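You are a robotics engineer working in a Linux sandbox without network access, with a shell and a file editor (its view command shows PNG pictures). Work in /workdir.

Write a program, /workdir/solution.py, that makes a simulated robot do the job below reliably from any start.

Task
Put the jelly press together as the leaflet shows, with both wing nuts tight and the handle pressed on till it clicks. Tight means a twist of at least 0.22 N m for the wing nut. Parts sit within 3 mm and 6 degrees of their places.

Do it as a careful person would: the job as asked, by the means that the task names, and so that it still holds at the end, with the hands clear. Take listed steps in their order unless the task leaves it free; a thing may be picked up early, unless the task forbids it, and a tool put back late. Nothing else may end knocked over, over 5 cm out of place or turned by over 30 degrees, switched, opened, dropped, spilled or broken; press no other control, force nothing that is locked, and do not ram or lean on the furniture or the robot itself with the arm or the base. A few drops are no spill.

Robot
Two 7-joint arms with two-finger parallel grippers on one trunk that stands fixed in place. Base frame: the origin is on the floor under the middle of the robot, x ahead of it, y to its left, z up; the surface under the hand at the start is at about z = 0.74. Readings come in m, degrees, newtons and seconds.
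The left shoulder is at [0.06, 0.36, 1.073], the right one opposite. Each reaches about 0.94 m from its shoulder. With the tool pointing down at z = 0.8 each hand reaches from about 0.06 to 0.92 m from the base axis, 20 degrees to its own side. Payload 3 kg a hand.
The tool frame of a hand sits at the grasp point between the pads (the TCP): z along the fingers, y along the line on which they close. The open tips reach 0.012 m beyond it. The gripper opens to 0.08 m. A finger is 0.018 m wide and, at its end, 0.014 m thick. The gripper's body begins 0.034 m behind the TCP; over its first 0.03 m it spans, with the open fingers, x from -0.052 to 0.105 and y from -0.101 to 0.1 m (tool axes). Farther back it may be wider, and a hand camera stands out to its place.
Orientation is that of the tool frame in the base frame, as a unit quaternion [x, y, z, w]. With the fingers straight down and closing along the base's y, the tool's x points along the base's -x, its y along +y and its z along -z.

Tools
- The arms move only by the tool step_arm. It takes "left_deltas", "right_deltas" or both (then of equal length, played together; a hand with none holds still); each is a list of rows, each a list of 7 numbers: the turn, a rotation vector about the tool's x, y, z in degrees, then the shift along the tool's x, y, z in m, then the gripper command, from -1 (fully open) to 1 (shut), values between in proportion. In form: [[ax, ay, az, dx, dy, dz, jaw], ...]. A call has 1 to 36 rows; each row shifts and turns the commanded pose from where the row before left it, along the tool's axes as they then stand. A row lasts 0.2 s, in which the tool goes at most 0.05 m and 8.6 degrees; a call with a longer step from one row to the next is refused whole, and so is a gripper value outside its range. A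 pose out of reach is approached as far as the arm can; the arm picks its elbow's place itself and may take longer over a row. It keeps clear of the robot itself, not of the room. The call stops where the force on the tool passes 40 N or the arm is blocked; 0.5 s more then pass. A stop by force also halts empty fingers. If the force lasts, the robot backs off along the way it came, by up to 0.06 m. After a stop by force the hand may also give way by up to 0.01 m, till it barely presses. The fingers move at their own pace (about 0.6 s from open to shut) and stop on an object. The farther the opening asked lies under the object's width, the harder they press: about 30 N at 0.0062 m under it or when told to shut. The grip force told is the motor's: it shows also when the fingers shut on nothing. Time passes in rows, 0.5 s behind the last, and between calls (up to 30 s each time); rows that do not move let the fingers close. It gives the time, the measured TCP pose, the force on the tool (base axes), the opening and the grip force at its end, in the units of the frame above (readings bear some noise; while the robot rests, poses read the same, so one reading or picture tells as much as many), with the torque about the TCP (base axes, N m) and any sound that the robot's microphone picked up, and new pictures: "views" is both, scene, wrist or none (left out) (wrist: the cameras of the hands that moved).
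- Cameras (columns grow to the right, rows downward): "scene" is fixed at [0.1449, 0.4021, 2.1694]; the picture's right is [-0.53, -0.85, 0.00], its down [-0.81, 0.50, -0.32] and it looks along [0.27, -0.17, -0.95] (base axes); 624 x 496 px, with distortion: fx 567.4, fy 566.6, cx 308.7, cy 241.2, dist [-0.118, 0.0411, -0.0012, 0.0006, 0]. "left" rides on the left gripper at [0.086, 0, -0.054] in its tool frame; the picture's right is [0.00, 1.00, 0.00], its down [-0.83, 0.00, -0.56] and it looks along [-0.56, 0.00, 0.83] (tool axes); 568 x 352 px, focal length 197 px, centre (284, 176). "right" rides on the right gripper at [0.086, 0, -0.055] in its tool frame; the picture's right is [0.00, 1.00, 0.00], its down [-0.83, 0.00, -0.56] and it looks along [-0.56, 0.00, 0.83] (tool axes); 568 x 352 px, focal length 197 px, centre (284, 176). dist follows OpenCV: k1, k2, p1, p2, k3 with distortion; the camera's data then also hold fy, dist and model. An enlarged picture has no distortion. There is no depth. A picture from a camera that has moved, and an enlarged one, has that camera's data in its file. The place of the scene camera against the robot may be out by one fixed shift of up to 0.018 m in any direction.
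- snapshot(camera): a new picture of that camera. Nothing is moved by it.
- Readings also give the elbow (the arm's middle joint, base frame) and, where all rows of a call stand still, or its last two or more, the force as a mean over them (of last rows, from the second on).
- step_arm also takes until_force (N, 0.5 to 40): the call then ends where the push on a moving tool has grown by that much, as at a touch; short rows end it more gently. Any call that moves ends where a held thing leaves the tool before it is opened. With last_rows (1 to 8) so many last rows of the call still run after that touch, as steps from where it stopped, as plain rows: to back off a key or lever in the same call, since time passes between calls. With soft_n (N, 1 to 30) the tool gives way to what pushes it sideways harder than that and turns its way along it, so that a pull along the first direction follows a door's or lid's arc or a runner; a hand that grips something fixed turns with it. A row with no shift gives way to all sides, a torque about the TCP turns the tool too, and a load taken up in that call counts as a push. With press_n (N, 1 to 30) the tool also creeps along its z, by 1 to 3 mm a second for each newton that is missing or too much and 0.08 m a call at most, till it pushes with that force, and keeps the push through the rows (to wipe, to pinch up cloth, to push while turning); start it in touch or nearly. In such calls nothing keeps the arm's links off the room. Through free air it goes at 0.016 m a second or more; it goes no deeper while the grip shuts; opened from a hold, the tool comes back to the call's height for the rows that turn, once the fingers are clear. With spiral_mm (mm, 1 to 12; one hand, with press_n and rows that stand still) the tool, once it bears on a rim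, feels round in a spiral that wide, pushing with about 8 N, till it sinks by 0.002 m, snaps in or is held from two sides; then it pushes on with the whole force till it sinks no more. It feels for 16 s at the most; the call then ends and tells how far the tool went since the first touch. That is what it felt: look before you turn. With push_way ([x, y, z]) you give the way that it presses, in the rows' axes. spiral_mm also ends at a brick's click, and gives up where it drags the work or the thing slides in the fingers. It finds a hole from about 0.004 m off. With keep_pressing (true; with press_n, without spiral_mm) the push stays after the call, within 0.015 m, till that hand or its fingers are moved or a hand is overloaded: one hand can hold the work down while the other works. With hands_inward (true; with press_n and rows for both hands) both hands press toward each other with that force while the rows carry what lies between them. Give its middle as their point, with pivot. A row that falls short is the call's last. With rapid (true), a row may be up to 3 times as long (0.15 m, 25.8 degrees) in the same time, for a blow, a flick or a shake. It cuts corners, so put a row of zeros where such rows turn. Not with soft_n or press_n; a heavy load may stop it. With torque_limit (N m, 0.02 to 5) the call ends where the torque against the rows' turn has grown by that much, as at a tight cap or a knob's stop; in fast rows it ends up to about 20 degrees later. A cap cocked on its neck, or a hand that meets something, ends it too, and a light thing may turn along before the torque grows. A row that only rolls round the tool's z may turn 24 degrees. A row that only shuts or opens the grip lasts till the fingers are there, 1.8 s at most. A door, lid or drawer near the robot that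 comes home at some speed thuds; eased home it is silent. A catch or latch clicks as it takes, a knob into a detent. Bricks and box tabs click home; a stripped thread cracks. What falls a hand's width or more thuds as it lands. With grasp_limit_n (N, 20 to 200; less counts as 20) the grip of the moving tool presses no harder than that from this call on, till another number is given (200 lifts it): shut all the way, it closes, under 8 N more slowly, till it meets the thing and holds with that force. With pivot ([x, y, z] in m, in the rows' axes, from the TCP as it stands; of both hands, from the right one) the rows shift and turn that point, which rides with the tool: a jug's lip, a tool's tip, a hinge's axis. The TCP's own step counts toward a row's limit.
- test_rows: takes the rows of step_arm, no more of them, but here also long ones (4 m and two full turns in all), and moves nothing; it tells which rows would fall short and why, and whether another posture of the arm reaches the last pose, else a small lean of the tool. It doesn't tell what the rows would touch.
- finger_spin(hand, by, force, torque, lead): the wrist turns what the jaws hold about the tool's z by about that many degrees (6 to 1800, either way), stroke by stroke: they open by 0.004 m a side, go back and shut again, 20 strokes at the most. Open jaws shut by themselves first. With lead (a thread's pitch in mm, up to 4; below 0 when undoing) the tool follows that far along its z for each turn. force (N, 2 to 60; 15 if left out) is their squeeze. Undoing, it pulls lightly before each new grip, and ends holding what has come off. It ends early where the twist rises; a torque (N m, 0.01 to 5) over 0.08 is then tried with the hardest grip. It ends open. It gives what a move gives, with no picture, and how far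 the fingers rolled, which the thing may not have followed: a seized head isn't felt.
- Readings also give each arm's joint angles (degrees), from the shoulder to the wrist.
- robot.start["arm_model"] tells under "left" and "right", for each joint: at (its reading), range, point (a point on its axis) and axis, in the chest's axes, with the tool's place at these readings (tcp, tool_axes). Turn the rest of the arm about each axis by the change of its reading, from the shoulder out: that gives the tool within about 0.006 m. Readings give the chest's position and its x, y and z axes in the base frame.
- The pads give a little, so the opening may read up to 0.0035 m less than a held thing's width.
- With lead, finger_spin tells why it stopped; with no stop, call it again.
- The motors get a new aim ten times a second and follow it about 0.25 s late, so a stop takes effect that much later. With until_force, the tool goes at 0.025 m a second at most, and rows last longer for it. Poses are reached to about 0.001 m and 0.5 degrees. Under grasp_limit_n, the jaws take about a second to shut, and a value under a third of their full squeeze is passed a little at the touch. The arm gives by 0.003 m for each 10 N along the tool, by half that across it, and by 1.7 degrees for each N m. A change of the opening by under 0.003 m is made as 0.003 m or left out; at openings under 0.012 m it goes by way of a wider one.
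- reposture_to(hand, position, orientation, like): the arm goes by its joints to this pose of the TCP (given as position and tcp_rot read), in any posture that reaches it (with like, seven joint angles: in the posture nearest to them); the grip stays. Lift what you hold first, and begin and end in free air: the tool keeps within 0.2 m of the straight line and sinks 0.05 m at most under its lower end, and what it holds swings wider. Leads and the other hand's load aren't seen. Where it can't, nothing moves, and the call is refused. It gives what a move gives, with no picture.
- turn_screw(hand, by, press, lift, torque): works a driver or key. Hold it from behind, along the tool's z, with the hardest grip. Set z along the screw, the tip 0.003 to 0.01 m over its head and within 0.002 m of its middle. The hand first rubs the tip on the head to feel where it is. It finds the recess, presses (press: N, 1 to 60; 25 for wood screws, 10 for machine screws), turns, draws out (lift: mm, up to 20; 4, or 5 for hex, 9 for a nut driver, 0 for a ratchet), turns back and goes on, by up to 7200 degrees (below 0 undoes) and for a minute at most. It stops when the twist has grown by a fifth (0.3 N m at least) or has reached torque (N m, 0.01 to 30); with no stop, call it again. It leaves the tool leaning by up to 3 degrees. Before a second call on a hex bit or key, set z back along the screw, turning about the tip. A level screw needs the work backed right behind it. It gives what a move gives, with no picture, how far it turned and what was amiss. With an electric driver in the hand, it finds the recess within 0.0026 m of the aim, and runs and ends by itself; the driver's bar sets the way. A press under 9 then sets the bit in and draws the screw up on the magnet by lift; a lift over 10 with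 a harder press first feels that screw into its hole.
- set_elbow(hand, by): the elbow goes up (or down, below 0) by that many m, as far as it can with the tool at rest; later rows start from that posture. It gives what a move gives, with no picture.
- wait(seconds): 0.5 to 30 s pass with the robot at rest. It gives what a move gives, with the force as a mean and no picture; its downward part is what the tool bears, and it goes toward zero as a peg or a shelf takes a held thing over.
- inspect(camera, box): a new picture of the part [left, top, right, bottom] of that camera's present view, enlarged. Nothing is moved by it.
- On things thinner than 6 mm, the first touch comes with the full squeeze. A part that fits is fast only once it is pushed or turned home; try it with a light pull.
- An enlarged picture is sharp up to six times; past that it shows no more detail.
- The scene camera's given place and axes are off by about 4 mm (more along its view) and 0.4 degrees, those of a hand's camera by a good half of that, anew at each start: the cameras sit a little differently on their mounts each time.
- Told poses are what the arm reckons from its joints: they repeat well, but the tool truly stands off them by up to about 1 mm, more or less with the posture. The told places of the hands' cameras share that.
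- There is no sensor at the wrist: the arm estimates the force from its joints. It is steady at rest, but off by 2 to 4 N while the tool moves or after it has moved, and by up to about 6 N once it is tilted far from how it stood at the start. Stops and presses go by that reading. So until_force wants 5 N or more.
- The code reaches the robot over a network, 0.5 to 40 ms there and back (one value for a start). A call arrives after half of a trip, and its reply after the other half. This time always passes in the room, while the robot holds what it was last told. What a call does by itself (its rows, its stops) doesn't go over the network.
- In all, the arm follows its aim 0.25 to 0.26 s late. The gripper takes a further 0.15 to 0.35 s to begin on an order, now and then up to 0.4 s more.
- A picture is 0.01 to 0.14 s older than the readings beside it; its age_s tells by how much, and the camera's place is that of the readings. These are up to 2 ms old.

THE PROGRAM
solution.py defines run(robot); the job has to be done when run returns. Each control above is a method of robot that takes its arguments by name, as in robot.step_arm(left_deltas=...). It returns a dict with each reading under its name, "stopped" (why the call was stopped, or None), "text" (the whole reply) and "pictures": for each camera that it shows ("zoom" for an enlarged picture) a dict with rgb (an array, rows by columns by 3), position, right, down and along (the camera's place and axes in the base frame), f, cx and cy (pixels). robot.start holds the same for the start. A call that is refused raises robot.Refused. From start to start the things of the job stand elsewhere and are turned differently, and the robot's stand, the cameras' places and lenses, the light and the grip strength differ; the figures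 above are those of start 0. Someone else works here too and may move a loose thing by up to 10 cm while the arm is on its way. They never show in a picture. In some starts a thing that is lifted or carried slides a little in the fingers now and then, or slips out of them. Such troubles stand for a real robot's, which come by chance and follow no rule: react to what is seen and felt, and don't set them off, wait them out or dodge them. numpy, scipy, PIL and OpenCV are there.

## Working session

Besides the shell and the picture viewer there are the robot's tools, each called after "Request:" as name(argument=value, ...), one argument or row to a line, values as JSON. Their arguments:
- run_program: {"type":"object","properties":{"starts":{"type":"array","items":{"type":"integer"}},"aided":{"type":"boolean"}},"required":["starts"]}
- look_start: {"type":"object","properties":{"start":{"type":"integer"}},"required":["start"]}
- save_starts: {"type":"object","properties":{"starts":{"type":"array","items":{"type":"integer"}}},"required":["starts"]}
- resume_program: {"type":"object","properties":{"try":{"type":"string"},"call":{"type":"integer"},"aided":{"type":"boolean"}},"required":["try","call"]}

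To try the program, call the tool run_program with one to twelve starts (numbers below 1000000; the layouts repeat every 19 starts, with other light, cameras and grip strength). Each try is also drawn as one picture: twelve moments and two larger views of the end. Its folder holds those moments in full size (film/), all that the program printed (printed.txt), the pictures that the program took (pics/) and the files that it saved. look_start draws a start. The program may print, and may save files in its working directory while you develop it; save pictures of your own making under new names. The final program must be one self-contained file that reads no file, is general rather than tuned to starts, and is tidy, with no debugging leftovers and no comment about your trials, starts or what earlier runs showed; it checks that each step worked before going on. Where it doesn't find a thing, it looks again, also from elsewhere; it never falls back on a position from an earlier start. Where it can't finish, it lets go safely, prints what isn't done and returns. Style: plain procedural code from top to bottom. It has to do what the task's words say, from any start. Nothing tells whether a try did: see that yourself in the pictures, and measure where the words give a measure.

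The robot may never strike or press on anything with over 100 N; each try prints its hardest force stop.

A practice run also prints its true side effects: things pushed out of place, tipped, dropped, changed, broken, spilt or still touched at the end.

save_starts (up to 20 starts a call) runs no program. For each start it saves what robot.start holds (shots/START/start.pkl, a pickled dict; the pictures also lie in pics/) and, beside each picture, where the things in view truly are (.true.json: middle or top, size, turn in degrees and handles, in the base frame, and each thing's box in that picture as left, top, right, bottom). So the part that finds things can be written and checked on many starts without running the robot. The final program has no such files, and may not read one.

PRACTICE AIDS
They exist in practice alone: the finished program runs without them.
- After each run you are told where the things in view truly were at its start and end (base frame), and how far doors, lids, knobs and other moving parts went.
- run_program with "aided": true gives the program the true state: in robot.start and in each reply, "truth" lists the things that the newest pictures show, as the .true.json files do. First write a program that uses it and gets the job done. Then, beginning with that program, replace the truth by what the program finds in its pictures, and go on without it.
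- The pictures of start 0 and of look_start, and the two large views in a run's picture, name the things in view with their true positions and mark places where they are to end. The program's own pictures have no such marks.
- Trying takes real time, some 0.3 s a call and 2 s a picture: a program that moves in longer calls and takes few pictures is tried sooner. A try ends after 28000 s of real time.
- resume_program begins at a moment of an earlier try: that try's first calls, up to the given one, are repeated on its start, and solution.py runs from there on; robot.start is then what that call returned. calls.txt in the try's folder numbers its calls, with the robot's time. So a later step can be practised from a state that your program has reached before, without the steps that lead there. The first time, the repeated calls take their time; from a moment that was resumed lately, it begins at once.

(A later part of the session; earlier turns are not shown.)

```bash
cd /workdir; cat parts/k_work.py parts/l_steps.py
```

```text
# ---------------------------------------------------------------- taking and putting

TOUCH = 8  # N
WING_TIPS, FORK = 0.054, 0.026  # openings that clear a nut's wings, and that clear only its hub


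def nearest_twin(kind, pose, like):
    return min(pose @ kind.twins, key=lambda twin: apart(twin, like)[1])


def take(job, carry):
    """Picks a thing up. Gives False if it has moved so far that the carry needs a new plan."""
    arm, thing, grasp = carry.arm, carry.thing, carry.grasp
    set_jaws(job, arm, grasp.opening)
    travel(job, arm, shift(z=0.07) @ carry.start)
    look_at(job, arm, thing)
    pose = nearest_twin(thing.kind, thing.pose, carry.start @ inverse(grasp.pose))
    goal = pose @ grasp.pose
    distance, angle = apart(goal, carry.start)
    if distance > 0.015 or angle > 15:
        return False
    nudge = pose[:3, :3] @ grasp.nudge
    for height in (0.035, 0):
        go_to(job, arm, shift(z=height) @ shift(*-0.003 * nudge) @ goal, 0.005, until_force=TOUCH)
    view = look(job, arm, corners_of([thing]))
    seen, support = fit([view], thing.shape, pose, cover_of(job, [thing]), [0.001, 0.001, 0.001, 1, 1, 1], 0.0015)
    say("  between", support, delta(pose, seen))  #DEV
    sketch(job, [view], "between_" + thing.kind.name)  #DEV
    if support < 0.5:
        raise Setback(f"the {thing.kind.name} isn't between the fingers")
    if nudge.any():
        go_to(job, arm, shift(*0.002 * nudge) @ goal, 0.003)
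        pose = tool_pose(job, arm) @ inverse(grasp.pose)
    set_jaws(job, arm, 0)
    say("gripped", thing.kind.name, grasp.width * 1000, opening(job, arm) * 1000, delta(goal, tool_pose(job, arm)))  #DEV
    if not -0.005 < opening(job, arm) - grasp.width < 0.004 or opening(job, arm) < 0.001:
        set_jaws(job, arm, grasp.opening)
        raise Setback(f"the fingers missed the {thing.kind.name}")
    arm.load, arm.grasp, arm.grip, arm.span = thing, grasp, inverse(tool_pose(job, arm)) @ pose, opening(job, arm)
    thing.host = None
    rise(job, arm, 0.02, 0.005)
    return True


def sight_load(job, arm, view, error):
    """Finds how the held thing sits in the fingers, also where it has slid or swung in them."""
    thing, tool, cover = arm.load, tool_pose(job, arm), cover_of(job, [arm.load])
    spread = [0.003, 0.0007, 0.002, 2, 5, 1.5]
    pose, support = fit([view], thing.shape, thing.pose, cover, spread, error, tool)
    say("  load", support, delta(tool, pose @ inverse(arm.grip)))  #DEV
    if support < 0.7:
        for drop, swing in [(drop, swing) for drop in (0, 0.005, 0.01) for swing in (0, -8, 8, -18, 18, -30, 30)]:
            other = fit([view], thing.shape, shift(z=-drop) @ tool @ turn(y=swing) @ arm.grip, cover, spread, 0.003, tool)
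            if other[1] > support + 0.03:
                pose, support = other
        say("  load again", support, delta(tool, pose @ inverse(arm.grip)))  #DEV
    if support < 0.4:
        raise Setback(f"the {thing.kind.name} doesn't show in the fingers")
    thing.pose, arm.grip = pose, inverse(tool) @ pose


def sight_place(job, place, view, error):
    """Finds exactly where a seat is, from the things round it, unless they are hidden."""
    guides = [thing for thing in group(job, place.host) if thing.kind.name in place.guides]
    shape, cover = joined(guides), cover_of(job, guides)
    if len(edge_points(view, shape, place.host.pose, cover)[0]) < 40:
        return
    pose, support = fit([view], shape, place.host.pose, cover, [0.006, 0.006, 0.0007, 0.1, 0.1, 2], error,
                        shift(*pose_of(place)[:3, 3]))
    say("  place", support, delta(pose_of(place), pose @ place.seat))  #DEV
    if support < 0.4:
        raise Setback(f"the {place.host.kind.name} isn't where it was")
    note(job, place.host, pose)


def tool_goal(carry, height=0.0):
    """Where the tool has to be for the held thing to be some way over its place."""
    return shift(z=height) @ pose_of(carry.place) @ carry.twin @ inverse(carry.arm.grip)


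def height_over(job, carry):
    return tool_pose(job, carry.arm)[2, 3] - tool_goal(carry)[2, 3]


def take_aim(job, carry, error):
    """Looks at the held thing and at its place. Gives False if it has shifted so far that the carry needs a new plan."""
    arm, thing, place = carry.arm, carry.thing, carry.place
    view = look(job, arm, np.vstack([corners_of([thing]), apply(pose_of(place), thing.shape.points)]))
    sight_load(job, arm, view, error)
    if place.host:
        sight_place(job, place, view, error)
    sketch(job, [view], "aim_" + thing.kind.name)  #DEV
    distance, angle = apart(inverse(arm.grip), carry.grasp.pose)
    return distance < 0.006 and angle < 8


def catch_thread(job, carry):
    """Turns a nut that bears on its stud, and tries with a light pull whether the thread has taken it."""
    arm = carry.arm
    go_to(job, arm, tool_goal(carry, height_over(job, carry) - 0.0015))
    for _ in range(3):
        roll(job, arm, 80, 10, torque_limit=0.6)
        go_to(job, arm, (tool_pose(job, arm) if arm.aim is None else arm.aim) @ shift(z=0.0003))
    here = tool_pose(job, arm)
    slide_to(job, arm, shift(z=0.007) @ here, 0.001, until_force=7)
    lifted = tool_pose(job, arm)[2, 3] - here[2, 3]
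    say("  pull", lifted * 1000, job.now[arm.side + "_contact_force"], height_over(job, carry) * 1000)  #DEV
    return lifted < 0.003


def put(job, carry):
    """Brings the held thing to its place, lowers it in and lets go. Gives False if the carry needs a new plan."""
    arm, thing, place = carry.arm, carry.thing, carry.place
    screwed = place.host and thing.kind.name == "nut"
    travel(job, arm, tool_goal(carry, place.rise), down=False)
    if not take_aim(job, carry, 0.005):
        return False
    go_to(job, arm, tool_goal(carry, max(place.rise, height_over(job, carry))))
    go_to(job, arm, tool_goal(carry, place.rise), 0.02)
    for aside in ((0, 0), (0, 0), (1, 0), (-1, 0), (0, 1), (0, -1)):
        if screwed:
            roll(job, arm, -120 - wrist_angle(job, arm))
            carry.twin = turn(z=heading((inverse(pose_of(place)) @ thing.pose)[:, 0]))
        if place.host and not take_aim(job, carry, 0.002):
            return False
        offset = shift(*np.array(aside) * 0.0012)
        go_to(job, arm, offset @ tool_goal(carry, place.depth + 0.005), 0.01)
        say("  above", delta(tool_goal(carry, place.depth + 0.005), tool_pose(job, arm)))  #DEV
        slide_to(job, arm, offset @ tool_goal(carry, place.drop or -0.002), 0.002, until_force=TOUCH)
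        say("  down", delta(tool_goal(carry), tool_pose(job, arm)), job.now[arm.side + "_contact_force"])  #DEV
        if catch_thread(job, carry) if screwed else not place.host or height_over(job, carry) < place.drop + place.slack:
            break
        rise(job, arm, place.rise - height_over(job, carry), 0.01)
    else:
        raise Setback(f"the {thing.kind.name} doesn't go in")
    arm.load = None
    if not place.host:
        thing.pose = pose_of(place)
    set_jaws(job, arm, arm.grasp.opening)
    rise(job, arm, 0.06)
    return True


def sight_seat(job, arm, thing, place, guess):
    """Looks at a thing in its seat. Gives its pose in the seat's frame."""
    thing.pose = guess
    view = look(job, arm, corners_of([thing]), 0.02)
    sight_place(job, place, view, 0.002)
    thing.pose, support = fit([view], thing.shape, guess, cover_of(job, [thing]), [0.002, 0.002, 0.003, 3, 3, 5], 0.003)
    say("  seated", support, delta(nearest_twin(thing.kind, pose_of(place), guess), thing.pose))  #DEV
    sketch(job, [view], "seated_" + thing.kind.name)  #DEV
    if support < 0.5:
        thing.host, thing.found = None, False
        raise Setback(f"the {thing.kind.name} doesn't show in its seat")
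    return inverse(pose_of(place)) @ thing.pose


def check_seat(job, carry):
    """Notes a thing as fitted if it shows in its seat. If not, it stays loose where it is."""
    thing, place = carry.thing, carry.place
    screwed = thing.kind.name == "nut"
    seen = sight_seat(job, carry.arm, thing, place, thing.pose if screwed else pose_of(place) @ carry.twin)
    twist = 0 if screwed or len(thing.kind.twins) > 8 else apart(nearest_twin(thing.kind, seen, np.eye(4)), np.eye(4))[1]
    if np.linalg.norm(seen[:2, 3]) > 0.0025 or seen[2, 3] > (0.01 if screwed else place.slack) or max(tilt(seen), twist) > 5:
        raise Setback(f"the {thing.kind.name} doesn't sit right")
    thing.host, thing.seat = place.host, place.seat @ shift(z=seen[2, 3]) @ turn(z=heading(seen[:, 0])) if screwed else place.seat
    note(job, place.host, place.host.pose)


# ---------------------------------------------------------------- making fast

def tighten(job, arm, nut, place):
    """Runs a nut down with the fingers as a fork against its wings, half a turn at a time, till the twist stops it twice."""
    over = pose_of(place) @ shift(z=0.023) @ DOWN
    set_jaws(job, arm, WING_TIPS)
    if np.linalg.norm(tool_pose(job, arm)[:3, 3] - over[:3, 3]) > 0.08:
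        travel(job, arm, shift(z=0.05) @ over)
    sight_seat(job, arm, nut, place, nut.pose)
    across = heading((inverse(tool_pose(job, arm)) @ nut.pose)[:, 0]) + wrist_angle(job, arm)
    first = (across + 155) % 180 - 155
    roll(job, arm, first - wrist_angle(job, arm))
    over = frame(apply(pose_of(place), [0, 0, 0.023]), (turn(z=heading(tool_pose(job, arm)[:, 0]) + 180) @ DOWN)[:3, :3])
    go_to(job, arm, shift(z=0.03) @ over)
    go_to(job, arm, over, 0.005, until_force=TOUCH)
    stroke = min(130 - first, 225)
    for _ in range(22):
        set_jaws(job, arm, FORK)
        stop = roll(job, arm, stroke, 12, torque_limit=0.8)
        if stop:
            roll(job, arm, -15)
            stop = roll(job, arm, 40, 4, torque_limit=0.8)
        pushed = tool_pose(job, arm) @ turn(z=-45)
        if stop:
            roll(job, arm, -10)
        set_jaws(job, arm, WING_TIPS)
        if stop:
            break
        across = heading((inverse(tool_pose(job, arm)) @ pushed)[:, 0]) + wrist_angle(job, arm)
        first = (across + 155) % 180 - 155
        stroke = min(130 - first, 225)
        roll(job, arm, first - wrist_angle(job, arm))
    rise(job, arm, 0.04)
    seen = sight_seat(job, arm, nut, place, frame(pose_of(place)[:3, 3], (pushed @ DOWN)[:3, :3]))
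    nut.seat = place.seat @ shift(z=max(0, seen[2, 3])) @ turn(z=heading(seen[:, 0]))
    if not stop or seen[2, 3] > 0.002:
        raise Setback("the nut isn't tight")


def press_home(job, arm, handle, place):
    """Presses the handle down with the shut fingers till it clicks."""
    over = frame(apply(pose_of(place), [0, 0, 0.04]), (turn(z=heading(tool_pose(job, arm)[:, 0]) + 180) @ DOWN)[:3, :3])
    go_to(job, arm, shift(z=0.035) @ over)
    set_jaws(job, arm, 0)
    for force in (10, 15, 20, 25, 30, 35):
        slide_to(job, arm, shift(z=-0.015) @ over, 0.002, until_force=force)
        say("  press", force, delta(over, tool_pose(job, arm)), job.now[arm.side + "_contact_force"], str([l for l in job.now["text"].split("\n") if not l.startswith(("left", "right", "chest", "clock", "stopped"))]))  #DEV
        go_to(job, arm, shift(z=0.01) @ over)
    rise(job, arm, 0.03)
    set_jaws(job, arm, 0.06)
    sight_seat(job, arm, handle, place, handle.pose)


# ---------------------------------------------------------------- the job

def begin(robot):
    job = SimpleNamespace(robot=robot, now=dict(robot.start), things=make_things(), outline=None,
                          arms=[make_arm(robot.start, side) for side in ("left", "right")])
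    for arm in job.arms:
        arm.lens = make_view(robot.start["pictures"][arm.side], np.eye(4), np.eye(4), 0.08)
        arm.lens.camera = inverse(tool_pose(job, arm)) @ arm.lens.camera
        arm.lens.eye = arm.lens.camera[:3, 3]
    return job


def leaflet_steps(job):
    """The parts and their places, in the leaflet's order."""
    base, = named(job, "base")
    steps = [("cup", shift(0, -0.118, 0.010), ("base",)), ("pan", shift(z=0.064), ("base",))]
    steps += [("stave", turn(z=angle) @ shift(0.047, 0, 0.080), ("pan",)) for angle in (0, 180, 45, 135, 225, 315, 90, 270)]
    steps += [("hoop", shift(z=0.144), ("stave",)), ("ram", shift(z=0.080), ("stave", "hoop")), ("beam", shift(z=0.198), ("base",))]
    steps += [("nut", shift(x, 0, 0.214), ("base", "beam")) for x in (-0.095, 0.095)] + [("handle", shift(z=0.249), ("beam",))]
    return [(name, make_place(base, seat, guides, named(job, name)[0].kind)) for name, seat, guides in steps]


def recover(job, name):
    """Backs the hands off and looks over the table again."""
    for arm in job.arms:
        if tool_pose(job, arm)[2, 3] < 1.05:
            rise(job, arm, 0.04, 0.01)
    survey(job, named(job, "base", name))


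def fitted(job, name, place):
    """The part that sits in a place, if there is one."""
    return next((thing for thing in named(job, name)
                 if thing.host is place.host and np.allclose(thing.seat[:2, 3], place.seat[:2, 3], atol=0.005)), None)


def next_carry(job, name, place):
    loose = [arm.load for arm in job.arms if arm.load]
    loose = loose or [thing for thing in named(job, name) if thing.found and thing.host is not place.host]
    if not loose or not place.host.found:
        raise Setback(f"the {name if place.host.found else 'base'} isn't in sight")
    carry = min([plan(job, thing, place) for thing in loose[:3]], key=lambda carry: carry.cost)
    if carry.cost == np.inf:
        raise Setback(f"no hand can bring the {name} to its place")
    say("PLAN", name, carry.cost, carry.arm.side, carry.grasp.width * 1000, carry.grasp.cost, carry.place is place, carry.start)  #DEV
    return carry


def do_step(job, name, place):
    """Brings a part to its place, by as many carries as it takes, and makes it fast. Tells whether that worked."""
    lost, arm = False, job.arms[0]
    for _ in range(12):
        try:
            if lost:
                recover(job, name)
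            lost = False
            checkpoint(job)  #DEV
            if not fitted(job, name, place):
                carry = next_carry(job, name, place)
                arm = carry.arm
                if (arm.load or take(job, carry)) and put(job, carry) and carry.place.host:
                    check_seat(job, carry)
            part = fitted(job, name, place)
            if part:
                checkpoint(job)  #DEV
                if name == "nut":
                    tighten(job, arm, part, place)
                if name == "handle":
                    press_home(job, arm, part, place)
                return True
        except Setback as setback:
            print(f"Looking again: {setback}.")
            say("SETBACK", str(setback))  #DEV
            lost = True
    return False


def clear_away(job):
    """Puts down what a hand still holds, and parks both hands."""
    for arm in sorted(job.arms, key=lambda arm: -tool_pose(job, arm)[2, 3]):
        try:
            if arm.load:
                carry = plan(job, arm.load, None)
                if carry.cost < np.inf:
                    put(job, carry)
            travel_alone(job, arm, arm.park, True)
        except Setback as setback:
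            print(f"While clearing away: {setback}.")


def assemble(job):
    steps = leaflet_steps(job)
    steps = [step for k, step in enumerate(steps) if not fitted(job, *step) or k == getattr(job, "redo", None)]  #DEV
    while steps and do_step(job, *steps[0]):
        steps.pop(0)
    clear_away(job)
    print("Not done: " + ", ".join(name for name, _ in steps) if steps else "The press is put together.")


def run(robot):
    job = begin(robot)
    for arm in job.arms:
        rise(job, arm, 1.17 - tool_pose(job, arm)[2, 3])
    survey(job, job.things)
    assemble(job)
```

```bash
cd /workdir; cat build.py dev/devpart.py dev/resume.py dev/x_go.py dev/mkresume.py dev/show.py dev/lib.py
```

```text
import glob,sys,re
src=''.join(open(f).read() for f in sorted(glob.glob('/workdir/parts/[a-z]_*.py')))
if len(sys.argv)>1 and sys.argv[1]=='final':
    src=''.join(l for l in src.splitlines(True) if '#DEV' not in l)
else:
    src+=open('/workdir/dev/devpart.py').read()
    for extra in sys.argv[1:]: src+=open(extra).read()
open('/workdir/solution.py','w').write(src); compile(src,'solution.py','exec'); print(len(src.splitlines()),'lines')


# ---- development only
import pickle, time
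COUNT = SimpleNamespace(calls=0, pics=0, sketches=0, t0=time.process_time())
def fmt(a):
    if isinstance(a, np.ndarray) and a.shape == (4, 4): return f"[{a[0,3]:.4f} {a[1,3]:.4f} {a[2,3]:.4f} h{heading(a[:,0]):.0f} t{tilt(a):.0f}]"
    if isinstance(a, (np.ndarray, list, tuple)): return "(" + " ".join(f"{x:.1f}" for x in a) + ")"
    if isinstance(a, (float, np.floating)): return f"{a:.2f}"
    return str(a)
def say(*a):
    open("log.txt", "a").write(f"{COUNT.calls:4d} " + " ".join(fmt(x) for x in a) + "\n")
def delta(a, b):
    t = to_twist(inverse(a) @ b)
    return np.r_[t[:3] * 1000, t[3:]]
def trace(job, arm, control, arguments):
    COUNT.calls += 1
    n = job.now; s = arm.side
    extra = {k: v for k, v in arguments.items() if k in ("until_force", "press_n", "torque_limit", "spiral_mm", "soft_n")}
    rows = arguments.get(s + "_deltas")
    open("trace.txt", "a").write(f"{COUNT.calls:4d} t{n['clock']:.0f} {s} {len(rows) if rows else 'swing'} {extra or ''} {fmt(tool_pose(job, arm))} w{n[s+'_width']*1000:.1f} g{n[s+'_grip_force']} F{fmt(n[s+'_contact_force'])} T{n[s+'_torque']} q{[round(x) for x in n[s+'_joint angles']]} {n['stopped'] or ''}\n")
    open("texts.txt", "a").write(f"{COUNT.calls:4d} {n['text']}\n")
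    if n["stopped"]: say("  STOP", n["stopped"])
def keep(job, arm, picture, view):
    COUNT.calls += 1; COUNT.pics += 1
    view.number = COUNT.calls
    p = dict(picture); p["state"] = {k: v for k, v in job.now.items() if k not in ("text", "arm_model", "pictures", "truth")}
    p["side"], p["mount"], p["white"] = arm.side, arm.mount, arm.white
    p["things"] = [(t.kind.name, t.pose, t.found, t.host and t.host.kind.name, t.seat, t is arm.load) for t in job.things]
    pickle.dump(p, open(f"p{COUNT.calls:04d}.pkl", "wb"))
def sketch(job, views, name):
    from PIL import Image
    for v in views:
        im = cv2.resize(v.rgb, None, fx=1.5, fy=1.5, interpolation=cv2.INTER_CUBIC)
        for t in job.things:
            if t.found and in_picture(v, project(v, apply(t.pose, t.shape.points))[0]).any():
                p = project(v, edge_points(v, t.shape, t.pose, cover_of(job, [t]), 3)[0])[0]
                p = np.round((p + .5) * 1.5 - .5).astype(int); im[p[:, 1], p[:, 0]] = (255, 0, 255)
        cv2.putText(im, f"{v.number} {name}", (3, 14), 0, 0.5, (255, 255, 0))
        Image.fromarray(im).save(f"s{v.number:04d}_{name}.jpg", quality=92)
def checkpoint(job):
    if not hasattr(COUNT, "start"):
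        COUNT.start = {k: v for k, v in job.robot.start.items() if k != "truth"}
        COUNT.start["pictures"] = {c: dict(p, rgb=np.zeros_like(p["rgb"])) for c, p in COUNT.start["pictures"].items()}
    index = lambda items, x: next((k for k, y in enumerate(items) if y is x), None)
    S = dict(start=COUNT.start, outline=job.outline, now={k: v for k, v in job.now.items() if k not in ("arm_model", "pictures", "truth")},
             things=[dict({k: v for k, v in t.__dict__.items() if k not in ("kind", "shape")}, host=index(job.things, t.host)) for t in job.things],
             arms=[dict(mount=a.mount, white=a.white, calibrated=a.calibrated, jaw=a.jaw, grip=a.grip, span=a.span, load=index(job.things, a.load),
                        grasp=index(a.load.kind.grasps, a.grasp) if a.load else None) for a in job.arms])
    pickle.dump(S, open(f"c{COUNT.calls:04d}.pkl", "wb"))

STATE='eJzt2Xl4VdWhN+AQEgXBKqCtvVqlVRQVKAmDoDY7H6hHTUEFqbYKmIQDJxiSmEFwQKlKEXustR6rdqCCI6i0TgWnHMTaVgGrQkEBBxBRQAYttSpavzOGQQPe5174vvvc9/3jnL3XWnuvtX57rX14woS8mz9slZMyPtY5ml9XX1pbH0se7l1XX11TEx4RGxjNqw+Pq4+dOzs3J6e8srr8wuM7du/WfZ/K8Mj64TXVdRX1FdVVx3c8r3u3Xr2O69MlUVfQs1ffLh0LunXv1b1waLpdfXnN8Nrq+kSzrolruxemqrt0zJ4kvjINy6ur6kvL64ePrK4tD6fu2j1VvW2b+uraixqaqxxbMaI+khphn+4F6aJRtRU12Rs2jXx0dUVVfcfSqlGV4brErQr6dOuRvE1iML2SNywoLOjWK1vQJ/lZ2KNbz0wf4cqy6rGp/gt6HFeQbNWj8LjUnHr06dN36D61FaMiO2TTs0eyQWK+PQp69k7NvrBXn2zLrekk8yjIhJM5TmVUkG26i3wy92smoHTt9gmly7aPKFu6Q0aFyYi6FvZOBtMz+VHQqzD5VdgtMaNePbsVJIubpp8NKTX+Pum590ovjB59eyQmVB4J19V33C6lzKwzERxX2DfbqnRcagTnbV012WXTJR1a05LaWpaZeaJ06NBYND+1dGOhnIzovtst4NjQWOdQsOLVK8v+OHN8KJh7/6vvFvU7LxRsWjDl6lWdfh+Ott12Hadaxy8oG/Dy+9M/TTRK33JrSbaTcLT9F1d16uJsiy8ehKNttlnlu2y8zaqPhYJHflydE1kWje63w8LfZt7tvrD8U30UF35/fsKCUPDcbUm/ChUfkOmseNgF6YOtVQO+mTk4bmRKdhyph57O8unoFZ2PaDMuFCza9MpJL3aYHgo+7LOx5+KpZeHo17bfIOn2y7Yc+Gjd2odD8UXfibRedPNBiVgrHuj3zHMbw9F9t9sm6eZn7hh+U0k8cxCOdviSPbPLQNtuu4d2/ay22VPb5L//jtsqUfdYOrxo+y9urvQTyE1nGZpz/IRM8O2zT6B8/8xB3vz0UyouaZs56JC+bdNQtj6C+IRsIov/sv+8o4dNSTyC0w/vO2fdhsQj2H73bT/P4D96r1x3SP+uoeD9Y27r3rjv+sTj3boPk21Tj6Bp2R+Tad4US6o6W9rUbrvqL4aabRcOR1vVVJTXN9Qm+kr/KpWHq8Kpw1ZNA45+vaphTM0l3RJPtzbcbUxDZX1FaW1t6SWxaNvhteHEI6+rr20or4/dlNj6qZax6N5VI9JNboqV5EyM9W9RFpsUGxTrXNKipOXEWKQwmj+i/pKacPKS3JF9YpOvTde2jLY4MTZw4MDTP09IfZTk1MfKJvc/6F+rSqcu7hmPx8d/q8+ok96On/t84Z8e7JZTHEtUR/NTjyMWKYj0TPYW6b1tX0WJqwfNPnTiurNWBy1bX3dY+YbV8WwQqavzRlSPrdrJxeODXsMeP21lvOiSc+/ttW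BFPPl5wsC34umuSyurq0bt5OojV109ZcGMZZmulwaJcSQGsyZ9dYuRsVDxVel1Fs0tH5c4qyvpkZQ4uyRxVnVkap0mQkqeXfVselnnjaio+7Lp5qf77By5cf3lQa/G+HvffeKo/drcFZQWDul+zPTB8fR3/2C76eePqR4RroxF96otHVFRmjjILx0VHl6X2EW33lT/5OgrPom2rB1V9sXeBmxqMaAmt6TlpFjkhGhuQ8G2D/HyL3uI/XKO/VoOAAAAAAAAAAAAAAAAAAAAAAAAAAAAAAAAAAAAAAAAAAAAAAAAAAAAAAAAAAAAAAAAAAAAAAAAAAAAAAAAAAAAAAAAAAAAAAAAAAAAAAAAAAAAAAAAAAAAAAAAAAAAAAAAAAAAAAAAAAAAAAAAAAAAAAAAAAAAAAAAAAAAAAAAAAAAAAAAAAAAAAAAAAAAAAAAAAAAAAAAAAAAAAAAAAAAAAAAAAAAAAAAAAAAAAAAAAAAAAAAAAAAAAAAAAAAAAAAAAAAAAAAAAAAAAAAAAAAAAAAAAAAAAAAAAAAAAAAAAAAAAAAAAAAAAAAAAAAAAAAAAAAAAAAAAAAAAAAAAAAAAAAAAAAAAAAAAAAAAAAAAAAAAAAAAAAAAAAAAAAAAAAAAAAAAAAAAAAAAAAAAAAAAAAAAAAAAAAAAAAAAAAAAAAAAAAAAAAAAAAAAAAAAAAAAAAAAAAAAAAAAAAAAAAAAAAAAAAAAAAAAAAAAAAAAAAAAAAAAAAAAAAAAAAAAAAAAAAAAAAAAAAAAAAAAAAAAAAAAAAAAAAAAAAAAAAAAAAAAAAAAAAAAAAAAAAAAAAAAAAAAAAAAAAAAAAAAAAAAAAAAAAAAAAAAAAAAAAAAAAAAAAAAAAAAAAAAAAAAAAAAAAAAAAAAAAAAAAAAAAAAAAAAAAAAAAAAAAAAAAAAAAAAAAAAAAAAAAAAAAAAAAAAAAAAAAAAAAAAAAAAAAAAAAAAAAAAAAAAAAAAAAAAAAAAAAAAAAAAAAAAAAAAAAAAAAAAAAAAAAAAAAAAAAAAAAAAAAAAAAAAAAAAAAAAAAAAAAAAAAAAAAAAAAAAAAAAAAAAAAAAAAAAAAAAAAAAAAAAAAAAAAAAAAAAAAAAAAAAAAAAAAAAAAAAAAAAAAAAAAAAAAAAAAAAAAAAAAAAAAAAAAAAAAAAAAAAAAAAAAAAAAAAAAAAAAAAAAAAAAAAAAAAAAAAAAAAAAAAAAAAAAAAAAAAAAAAAAAAAAAAAAAAAAAAAAAAAAAAAAAAAAAAAAAAAAAAAAAAAAAAAAAAAAAAAAAAAAAAAAAAAAAAAAAAAAAAAAAAAAAAAAAAAAAAAAAAAAAAAAAAAAAAAAAAAAAAAAAAAAAAAAAAAAAAAAAAAAAAAAAAAAAAAAAAAAAAAAAAAAAAAAAAAAAAAAAAAAAAAAAAAAAAAAAAAAAAAAAAD8b3BzWYv0Qaw+VtYQza+tGBWpj42PdY62qqmuq6ivqK6KRQoiPUtyJsYivSfFBsU6l7QoaZk4KZrc/6DC1TM7rbp6cfDE7Ov32vT1RfEN6+b0Pfz094PkzbL3av7q0sIh3Y+Z3j9ID2BT0LX/IetW9h6dvjpvRPXYnXXdclybIzpfsTY49cxPD6pbUhZPfrb/YEWm69LK6qpRO7k62zpzdfD2i99Z9vEVa+PJqyPnhoojd49MiuaWj4uFii+akxph4uySxNnI9HgTnYwKD6+LhYKp6yYeOvus9yIjv9DfgAtaDOiTW9JyUiwyZnK/nKNa7/kHDAAAAAAAAAAAAAAAAAAAAAAAAAAAAAAAAAAAAAAAAAAAAAAAAAAAAAAAAAAAAAAAAAAAAAAAAAAAAAAAAAAAAAAAAAAAAAAAAAAAAAAAAAAAAAAAAAAAAAAAAAAAAAAAAAAAAAAAAAAAAAAAAAAAAAAAAAAAAAAAAAAAAAAAAAAAAAAAAAAAAAAAAAAAAAAAAAAAAAAAAAAAAAAAAAAAAAAAAAAAAAAAAAAAAAAAAAAAAAAAAAAAAAAAAAAAAAAAAAAAAAAAAAAAAAAAAAAAAAAAAAAAAAAAAAAAAAAAAAAAAAAAAAAAAAAAAAAAAAAAAAAAAAAAAAAAAAAAAAAAAAAAAAAAAAAAAAAAAAAAAAAAAAAAAAAAAAAAAAAAAAAAAAAAAAAAAAAAAAAAAAAAAAAAAAAAAAAAAAAAAAAAAAAAAAAAAAAAAAAAAAAAAAAAAAAAAAAAAAAAAAAAAAAAAAAAAAAAAAAAAAAAAAAAAAAAAAAAAAAAAAAAAAAAAAAAAAAAAAAAAAAAAAAAAAAAAAAAAAAAAAAAAAAAAAAAAAAAAAAAAAAAAAAAAAAAAAAAAAAAAAAAAAAAAAAAAAAAAAAAAAAAAAAAAAAAAAAAAAAAAA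AAAAAAAAAAAAAAAAAAAAAAAAAAAAAAAAAAAAAAAAAAAAAAAAAAAAAAAAAAAAAAAAAAAAAAAAAAAAAAAAAAAAAAAAAAAAAAAAAAAAAAAAAAAAAAAAAAAAAAAAAAAAAAAAAAAAAAAAAAAAAAAAAAAAAAAACwh9xc2iJ9EKuPlTVE8yrDI+tj42Odo61qqusq6iuqq2KRgkjPkpyJsUjvSbFBsc4lLUpaJk6KJvc/6JDLSwuHdH89uHLL8TUvXDs3OHLV1VMWzHg/SN4rml9bMSpSv5Or73/gleEXn1EVT/e/Kfhu1R0tnswfFE9dnTeieuzOur5287IlP65bGzx7Q8HYrt+uDu7e55RODbkrM12XVlZXjdrJ1dnWyeEfM31wkLlbquvIuaHiyN0jk6K55eNioeKL5qRGmDi7JHE2Mj3eRCejwsPrYqHgl5OOzW172uORkV/ob8AFLQb0yS1pOSkWGTO5X85Rrff88wUAAAAAAAAAAAAAAAAAAAAAAAAAAAAAAAAAAAAAAAAAAAAAAAAAAAAAAAAAAAAAAAAAAAAAAAAAAAAAAAAAAAAAAAAAAAAAAAAAAAAAAAAAAAAAAAAAAAAAAAAAAAAAAAAAAAAAAAAAAAAAAAAAAAAAAAAAAAAAAAAAAAAAAAAAAAAAAAAAAAAAAAAAAAAAAAAAAAAAAAAAAAAAAAAAAAAAAAAAAAAAAAAAAAAAAAAAAAAAAAAAAAAAAAAAAAAAAAAAAAAAAAAAAAAAAAAAAAAAAAAAAAAAAAAAAAAAAAAAAAAAAAAAAAAAAAAAAAAAAAAAAAAAAAAAAAAAAAAAAAAAAAAAAAAAAAAAAAAAAAAAAAAAAAAAAAAAAAAAAAAAAAAAAAAAAAAAAAAAAAAAAAAAAAAAAAAAAAAAAAAAAAAAAAAAAAAAAAAAAAAAAAAAAAAAAAAAAAAAAAAAAAAAAAAAAAAAAAAAAAAAAAAAAAAAAAAAAAAAAAAAAAAAAAAAAAAAAAAAAAAAAAAAAAAAAAAAAAAAAAAAAAAAAAAAAAAAAAAAAAAAAAAAAAAAAAAAAAAAAAAAAAAAAAAAAAAAAAAAAAAAAAAAAAAAAAAAAAAAAAAAAAAAAAAAAAAAAAAAAAAAAAAAAAAAAAAAAAAAAAAAAAAAAAAAAAAAAAAAAAAAAAAAAAAAAAAAAAAAAAAAAAAAAAAAAAAAAAAAAAAAAAAAAAAAAAAAAAAAAAAAAAAAAAAAAAAAAAAAAAAAAAAAAAAAAAAA2ENuvq9j+iBWHytraIi2Lq0dM3xM9YhwZWx8rHPktsRHNLe0PjY01jlUXBiaecClK04NBX/Z53s1dyzZJ1TcYX7SglDxsNJUXSj4U+Jj5gGXhYoHHNL5n3NvOD9UfFy6KhzNry2tGhVO3ip5tzkjJqQ6DhVnDsKp0nPnZEozB+Hm2xYflJMpDe+y7ZzibOnIC7YpHd0xUzo0c4fEKGuqK6rqs6MMZs4+a93EQ2eHgiWZOWeTC3+V6t93O/Xde771TqI6f/CR33i6MRQs6nvu/mUDFqarn76y7I8zx/8gUbrplZNe7DA9cdBzzLOL+/wkXf361as6zVxdmMi74IZn835cnTi46bVbPjz2wq9UveKVB+773ZBfh4K5j/3zhw+/OD4UPPzchnlbDnw0Mcm80nEVddk5Zoe89SC+adtJLGqf/2SLO6pCwYbyw65rnfv69nOMj3r6qbva/ebNUHBm2YCX35/+6Q5Xv/q9V5OzDAXrR93+cesLHw/Fe0w/pvuQwtL01WsSA8+JLA8Ff7/84KVnffOFUPBmIohEg8zVR64Zt+izzYmrK3/a/+Yf7xWKjzz0jIuHvzIzfXXmVqGgInzswmdKO4SCbN/h6F51lRUjwqlZTk4LR1vWl9fE0umkRpUIZe79r75b1O+8UPyWovt6X7rfjeFo6/rq6srhpePCTQllZxSK18w7etiUg1vvMIlsadDULjOe9CSyo8yWbk0o3BCpTe6zZ1LrOTe1hL4XmnN8dhO1T+2ho0PF5fult15xXmbBFZe0ylR1SF10UTjy7P/fOyvywo57Kr7zPfXl1fFHfn/GvtcMaJGoDn923dLH/hkKXj641a9yGzqlq6/IXr34+XPu+cncoxLrt/YPHf/067vTN188Yu5Hxz0yLRRf9NvTzrpq+k2JN9YVnY9oM67lV6pe9uljh0/7zbhEdeKOd711dii478BH69Y+HElMb0mz2ynYdkPE77xgRqKTPqFg48e1oZP7bNxhesuvbl91y/VnhuK/OOyDVT+7rjYUvHfnvU+f/Vz6nRB/8rTHh/UKEut2419Lhs4vfz8Un9Z+Sd1Bn56ZHuCaP9+z8bcPdQ0FD/5y0FMn9m4Xiq/8+99mLJhyTfrqRyel3hCJq98a/K8XXv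1GKBjy/VuH7/VhLF1dnt1Og1I7/rvbLNTIm9vso8jKdBqZCcQXHfbtrmMLfh6K3/ut8fFTr5wfjqzacecEp2za6/rZj/8lFJRvs3O2lja1y3S9ywE1JH6t9q5uqK+sqArHIgWRniU5E2OR3pNig2KdS1qUfL0k9yexyAnR3JE9Y5OvTZe2jAQDBw48/fOE1EdJTuJHb3L/PyyYHw1WfK93kP9Baep7VaucYOrQnsFL988oumZQYTB3zr1Fr75TEEx9566i504rCNp8846i3Jndg/dPn1a06v6Dg9smTC06bOh1RYMT3z/tOqnowyunFuVvuKroyMumFv2j54FFz106tWjjQ22LHtg8tWhx/J7GgX+cVjSyU/f4v+++o6j0h93jS269s+g313eP51XeW9SutCB+1jn3FfW8qCB+6AefFB2yqjA+e15O8PN3C+PJcSa/k7/V0b3qIxVVo1KvqOSPdF5Ndd2X5ZBXkpfJoc+ucpiwafbyxe9PXxz865qVgzqsXx98EluwaPN7NcGQgU+WTB+8IvjT/c+vz1u/Pn7k5Z0G956xODh50sS6u356UXxI3y1jVl8yPXj4lkVP5I66OP6HysGt9j6hPF508HNLl36+MZhWdH6Hf9/5TpCzU5uC1LzyR1Y3VI2IXRvNi1TX1ccGRvPqwol/gAxsSMxy9Dda5OQ0M8fRhybqEpO48YO6gSOWbgxeeODc6IUTZgdPVM8c1vep/xN/6dstznu+3drga+/Gf1cxYXb8+PvviCXb5T341zMb7+sWlO1f9e8/d/hZcErxb34RjOgXHPG1R0/u9NRR8a+/NHXa54lJXPPZTU+eMOurTWL0dxJjuXb04YnPgaOPSH5+1dEf2ebBrx3++sbg8fcGnHRP8axg87xHNv2jsXfwcJ9rBi1cvjSY3eqAJ35TPCteUvnsqx0T7R5b1feW53J/GH/+7VuvGPfOS/F9f39si05PBfHHe1847aAR5wYTxh1a9Vli9E9cvWFG3d27e/TNLaB/PN927cIhzS+gTTMen/yvIc0voGcvO3zMyQ+u+c+OviQnNfxdDDp78c5vvrWTr9ru0+nvvzyg7A9fadD/1YDfOGNip6E/aj7gBRMWnvfEPs0H/Oc7Dnnpk0/W7+blcefrqz//eNR78W+WPtl9/tjX4htmzRtbHds//q1V/3hin76rgo3DlhQmyoMZ3S7K+STR7pQDNnf5d5d/Nt629y+G1Y9/LX5K9ezLr7ihVTx/41FHPDCjVXzkgS/9O7k193nptZrlM/9fLe6D195+47AfNJ/9OZNmvLjl+81nv2/Jzf3P6bn2f9bivuyAmaEVlz6yRxb3YyPf/+7kc5sP+IOPKt5re3TzAXe/9vzfTil+739WwCe8ccb1t1TN3SMBd5v2u+Gf3rKs2YA7bul17GcnTGg24KWzehzR7eP/9P7bvQFHblx/edCrMd5cu/QKvua/NeBWn2/ueuflbwa/qPrgW23GrIu/fNgffzX+s3cbbxt87Kl1z7wbLCxfkSwPLmuzd7dku8j8g1rtu+/Gxnuuy7n54ktfjk8+9MNn6hr/UXTvIyXLTpn5bOPAru98nnzB/aB23VnBbn/BzQ1aFt396XvB8wMvHryky6tFZzRcevjPDlkWn/bQR2Vz/ro6OHlebep8/tSWn22Ytrhx0s/zk+3jE4fc/rd2sx6NN3701A8vLHyzccHELalR33PAGW+dMvOZxh/+/fGixf/a3aN/q8uwBwb85Ol47vXTvz5zyCNFN6ztv3DZQxvj+cuX9L1/0trg5/d3Tp1fes6w3AOWbC565rLzk+2Dfd9offZPW74WHH3BXUPLXtpcdPTTq1Kjv/pX+19ZdNVjja8d+d2Np320u0f/UXpLxtdntmh2aw5qOybvtuVvBIent2T82cwWzW7Nu3Mf7fCjv9wePJTekk1bNLs1Xz+s7q6iXrvpx2Wf66Z8v+8lM57M3iR7u7+ublwz7t3ybHl8+3Y5OTOS/zDa/95dbM098+Pyy9ZV7Wa93vyPS8ex91R0HX5xs+++VSed1uXEwj38650JMNixk50PYvcGnA12YzroeDbgfQe2mVrTuDLolAk2E3RTwHl7vfjngWv+EDyYCTYTdJAN+MSLZ62o7rGbAt77/AN6HHn3jSdmbtK0IktfH7yy5KenZ8uD7ds19wB2b8AbMsFmgm4K+PbnF7bb64U3m4I9IvOqyAb89n77f9LqnVnZFdz0qsgG3PusFT+q7b17V3A8HeDUL7wCMuXNPIAfnZjzpXZPwIN7DVp5RZf1Qd41lRcuKFna9Iq49QdHXVX+6Mrg6cWzpl1bsjT+xFnHrIt22bqCzz71kV8vXTglWFZ2eOSlOy6O//w7oy+vPLCsKeDvvJrX0Ht3vSIWnHDlyC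m3rw7mp7+bAmyo/HxK27yp2fIg227H+j0ZcDbYTNBbV/CaX3/jxs0rgmywmaCbAl558UUPz5gyK8gGmwm6KeAfDf3bK913149cNtgFXx5wfFcPYE8GnA02Px10U8AnbOnZ7+ENbzQFmwm66RXRr+Gpo/NvfTBYngk2E3TTj9xHT3ZqP253vSJeyAQ3f4cVenEm4GywLzTzAPZkwHtlgh2UeVU0/Sti7V1tusx+M3g8E+zczKsiG/AFe9+4sN3blwY3ZILNBN0U8Jw+580cv7t+5OZlgn1hh4DrMys0G+y8Zh7Af0vAyf9zrB3T9Ofq/DHVDVX1/8W/Vy9cfmHq7z+fr3ntuJot7YLGC18reOjjFvGct2eWDfzo7GBd5fnx6i3t4utvfTLV7pzTb+ixZumMopzruv9u+dgz43PfbHfAIx+3CMYedOHoR/88o7Gy6+9T//TPOWLw6h8vOfkr/r16bKSi/sv+8t5y4lf8/4e2Z5V90q/qyjX9Xn7/0X6pe+5TXlpZUVZbWh8eEbs2tTb/uevH/EavKz5Ljn71pEvfvXzUN4IeMxrf+fuIlvGckvh+b71yTnzovI6/TpTHn+u7PNXu4b+d3XZo7u1FOSfVjCvZb0Bw/LHfHrpkRMtg9cHtB34273eNnTZPTaUxYeARv/ogVNPMMthhbebkftk4v3oUW36xd/9RY7f0e7r9n1JRjG6TuOG1ydWTiKQyNmBEi4Zu/xfl6BX0'
def resume(robot):
    import base64,zlib
    S=pickle.loads(zlib.decompress(base64.b64decode(STATE))); COUNT.calls=S['call']; COUNT.start=S['start']
    job=begin(SimpleNamespace(start=S['start'])); job.robot=robot; job.outline=S['outline']
    job.now.update(S.get('now',{})); job.now.update(robot.start)
    if 'now' not in S: job.now.update(robot.wait(seconds=0.5)); COUNT.calls+=1
    for t,d in zip(job.things,S['things']): t.__dict__.update(d); t.host=None if d['host'] is None else job.things[d['host']]
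    for a,d in zip(job.arms,S['arms']):
        a.jaw=1-opening(job,a)/0.04; a.__dict__.update(d)
        if a.load is not None: a.load=job.things[a.load]; a.grasp=a.load.kind.grasps[a.grasp]
    return job
def weigh(job,arm,label):
    r=job.robot.wait(seconds=1); COUNT.calls+=1; job.now.update(r); say(label,r[arm.side+'_mean force'],np.array(r[arm.side+'_torque'])*100,'w',opening(job,arm)*1000,'g',r[arm.side+'_grip_force'])
def run(robot):
    assemble(resume(robot))
def run(robot):
    job=resume(robot); base,=named(job,'base'); beam,=named(job,'beam'); beam.host,beam.seat=base,shift(z=0.198); note(job,base,base.pose)
    assemble(job)
# mkresume.py RUN CALL [START]: embeds the job's state at a call in dev/resume.py
import sys,glob,pickle,base64,zlib,re,numpy as np,os
r=glob.glob('/workdir/runs/'+sys.argv[1]+'*')[0]; call=int(sys.argv[2]); start=int(re.findall(r'start(\d+)',r)[0])
if os.path.exists(f'{r}/c{call:04d}.pkl'): S=pickle.load(open(f'{r}/c{call:04d}.pkl','rb'))
else:
    st=pickle.load(open(f'/workdir/shots/{start}/start.pkl','rb'))
    for c in list(st['pictures']): st['pictures'][c]['rgb']=np.zeros_like(st['pictures'][c]['rgb'])
    P=[pickle.load(open(f,'rb')) for f in sorted(glob.glob(r+'/p0*.pkl')) if int(f[-8:-4])<=call]
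    names=[t[0] for t in P[-1]['things']]
    S=dict(start=st,outline=pickle.load(open(f'/workdir/tmp/lay{start%19}.pkl','rb'))[0],
           things=[dict(pose=t[1],found=t[2],host=names.index(t[3]) if t[3] else None,seat=t[4]) for t in P[-1]['things']],
           arms=[dict(mount=p['mount'],white=p['white'],calibrated=True) for p in ([q for q in P if q['side']==s][-1] for s in('left','right'))])
S['call']=call
open('/workdir/dev/resume.py','w').write('\nSTATE='+repr(base64.b64encode(zlib.compress(pickle.dumps(S))).decode())+'''
def resume(robot):
    import base64,zlib
    S=pickle.loads(zlib.decompress(base64.b64decode(STATE))); COUNT.calls=S['call']; COUNT.start=S['start']
    job=begin(SimpleNamespace(start=S['start'])); job.robot=robot; job.outline=S['outline']
    job.now.update(S.get('now',{})); job.now.update(robot.start)
    if 'now' not in S: job.now.update(robot.wait(seconds=0.5)); COUNT.calls+=1
    for t,d in zip(job.things,S['things']): t.__dict__.update(d); t.host=None if d['host'] is None else job.things[d['host']]
    for a,d in zip(job.arms,S['arms']):
        a.jaw=1-opening(job,a)/0.04; a.__dict__.update(d)
        if a.load is not None: a.load=job.things[a.load]; a.grasp=a.load.kind.grasps[a.grasp]
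    return job
def weigh(job,arm,label):
    r=job.robot.wait(seconds=1); COUNT.calls+=1; job.now.update(r); say(label,r[arm.side+'_mean force'],np.array(r[arm.side+'_torque'])*100,'w',opening(job,arm)*1000,'g',r[arm.side+'_grip_force'])
def run(robot):
    assemble(resume(robot))
''')
import sys,glob,pickle,cv2,numpy as np
from PIL import Image
# show.py run cols scale items... ; item: number (sketch) or pNUMBER (raw)
r=glob.glob('/workdir/runs/'+sys.argv[1]+'*')[0]; cols=int(sys.argv[2]); sc=float(sys.argv[3]); ims=[]
for a in sys.argv[4:]:
    if a[0]=='p': im=cv2.resize(pickle.load(open(f'{r}/p{int(a[1:]):04d}.pkl','rb'))['rgb'],None,fx=1.5,fy=1.5,interpolation=cv2.INTER_CUBIC); cv2.putText(im,a,(3,14),0,0.5,(255,255,0)); ims.append(im)
    elif a.isdigit(): ims.append(np.array(Image.open(glob.glob(f'{r}/s{int(a):04d}_*')[0])))
    else: ims+=[np.array(Image.open(f).convert('RGB')) for f in sorted(glob.glob(f'{r}/{a}'))]
ims=[cv2.resize(i,None,fx=sc,fy=sc,interpolation=cv2.INTER_AREA) for i in ims]
h=max(i.shape[0] for i in ims);w=max(i.shape[1] for i in ims); rows=(len(ims)+cols-1)//cols; S=np.zeros((rows*h,cols*w,3),np.uint8)
for k,im in enumerate(ims): S[k//cols*h:k//cols*h+im.shape[0],k%cols*w:k%cols*w+im.shape[1]]=im
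Image.fromarray(S).save('/workdir/tmp/s.png')
import pickle,glob,os,json,time,sys
for f in sorted(glob.glob('/workdir/parts/[a-z]_*.py')): exec(compile(open(f).read(),f,'exec'))
from PIL import Image
def state_tool(st,hand): return frame(st[hand+'_position'],Rotation.from_quat(st[hand+'_tcp_rot']).as_matrix())
def load(path,hand=None,mount=np.eye(4)):
    p=pickle.load(open(path,'rb')); hand=hand or ('left' if 'left' in os.path.basename(path) else 'right')
    st=p['state']; v=make_view(p,mount,state_tool(st,hand),st[hand+'_width']); v.name=path.split('/')[-2][4:]+'/'+os.path.basename(path)[:-4]; v.truth=p.get('truth'); v.side=hand; v.tool=state_tool(st,hand)
    return v
def draw(v,items,scale=1,cover=np.zeros((0,3,3)),text=''):
    im=cv2.resize(v.rgb,None,fx=scale,fy=scale,interpolation=cv2.INTER_CUBIC)
    for shape,pose in items:
        p=project(v,edge_points(v,shape,pose,cover,3/scale)[0])[0]
        p=np.round((p+.5)*scale-.5).astype(int); im[p[:,1],p[:,0]]=(255,0,255)
    cv2.putText(im,getattr(v,'name','')+' '+text,(3,12),0,0.4,(255,0,255)); return im
def sheet(ims,cols=3,out='/workdir/tmp/s.png'):
    h=max(i.shape[0] for i in ims);w=max(i.shape[1] for i in ims); rows=(len(ims)+cols-1)//cols; S=np.zeros((rows*h,cols*w,3),np.uint8)
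    for k,im in enumerate(ims): S[k//cols*h:k//cols*h+im.shape[0],k%cols*w:k%cols*w+im.shape[1]]=im
    Image.fromarray(S).save(out)
def truths(start):
    T={}
    for c in ['scene','left','right']:
        for t in json.load(open(f'/workdir/shots/{start%19}/pics/000_{c}.true.json'))['things']: T[(t['name'],tuple(t['centre']))]=t
    return list(T.values())
def loadp(path):
    """a picture saved by the dev run, with the things as the program then believed them"""
    p=pickle.load(open(path,'rb')); st=p['state']; h=p['side']
    v=make_view(p,p['mount'],state_tool(st,h),st[h+'_width']); v.name=path.split('/')[-2]+'/'+os.path.basename(path)[:-4]; v.tool=state_tool(st,h); v.white=p['white']
    job=SimpleNamespace(things=make_things(),arms=[])
    for t,(n,pose,found,host,seat,held) in zip(job.things,p['things']):
        t.pose,t.found,t.seat,t.held=pose,found,seat,held; t.host=named(job,host)[0] if host else None
    if v.white is not None: v.odds=colour_odds(v,v.white)
    return v,job
PAL={"table":(200,200,200),"green":(0,160,0),"grey":(90,90,140),"paper":(255,255,255),"blue":(0,0,255),"wood":(255,170,60),"black":(60,60,60),"brown":(140,60,0),"brass":(255,255,0),"red":(255,0,0)}
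def oddsim(v): return sum(v.odds[k][...,None]*np.array(c) for k,c in PAL.items()).astype(np.uint8)
```

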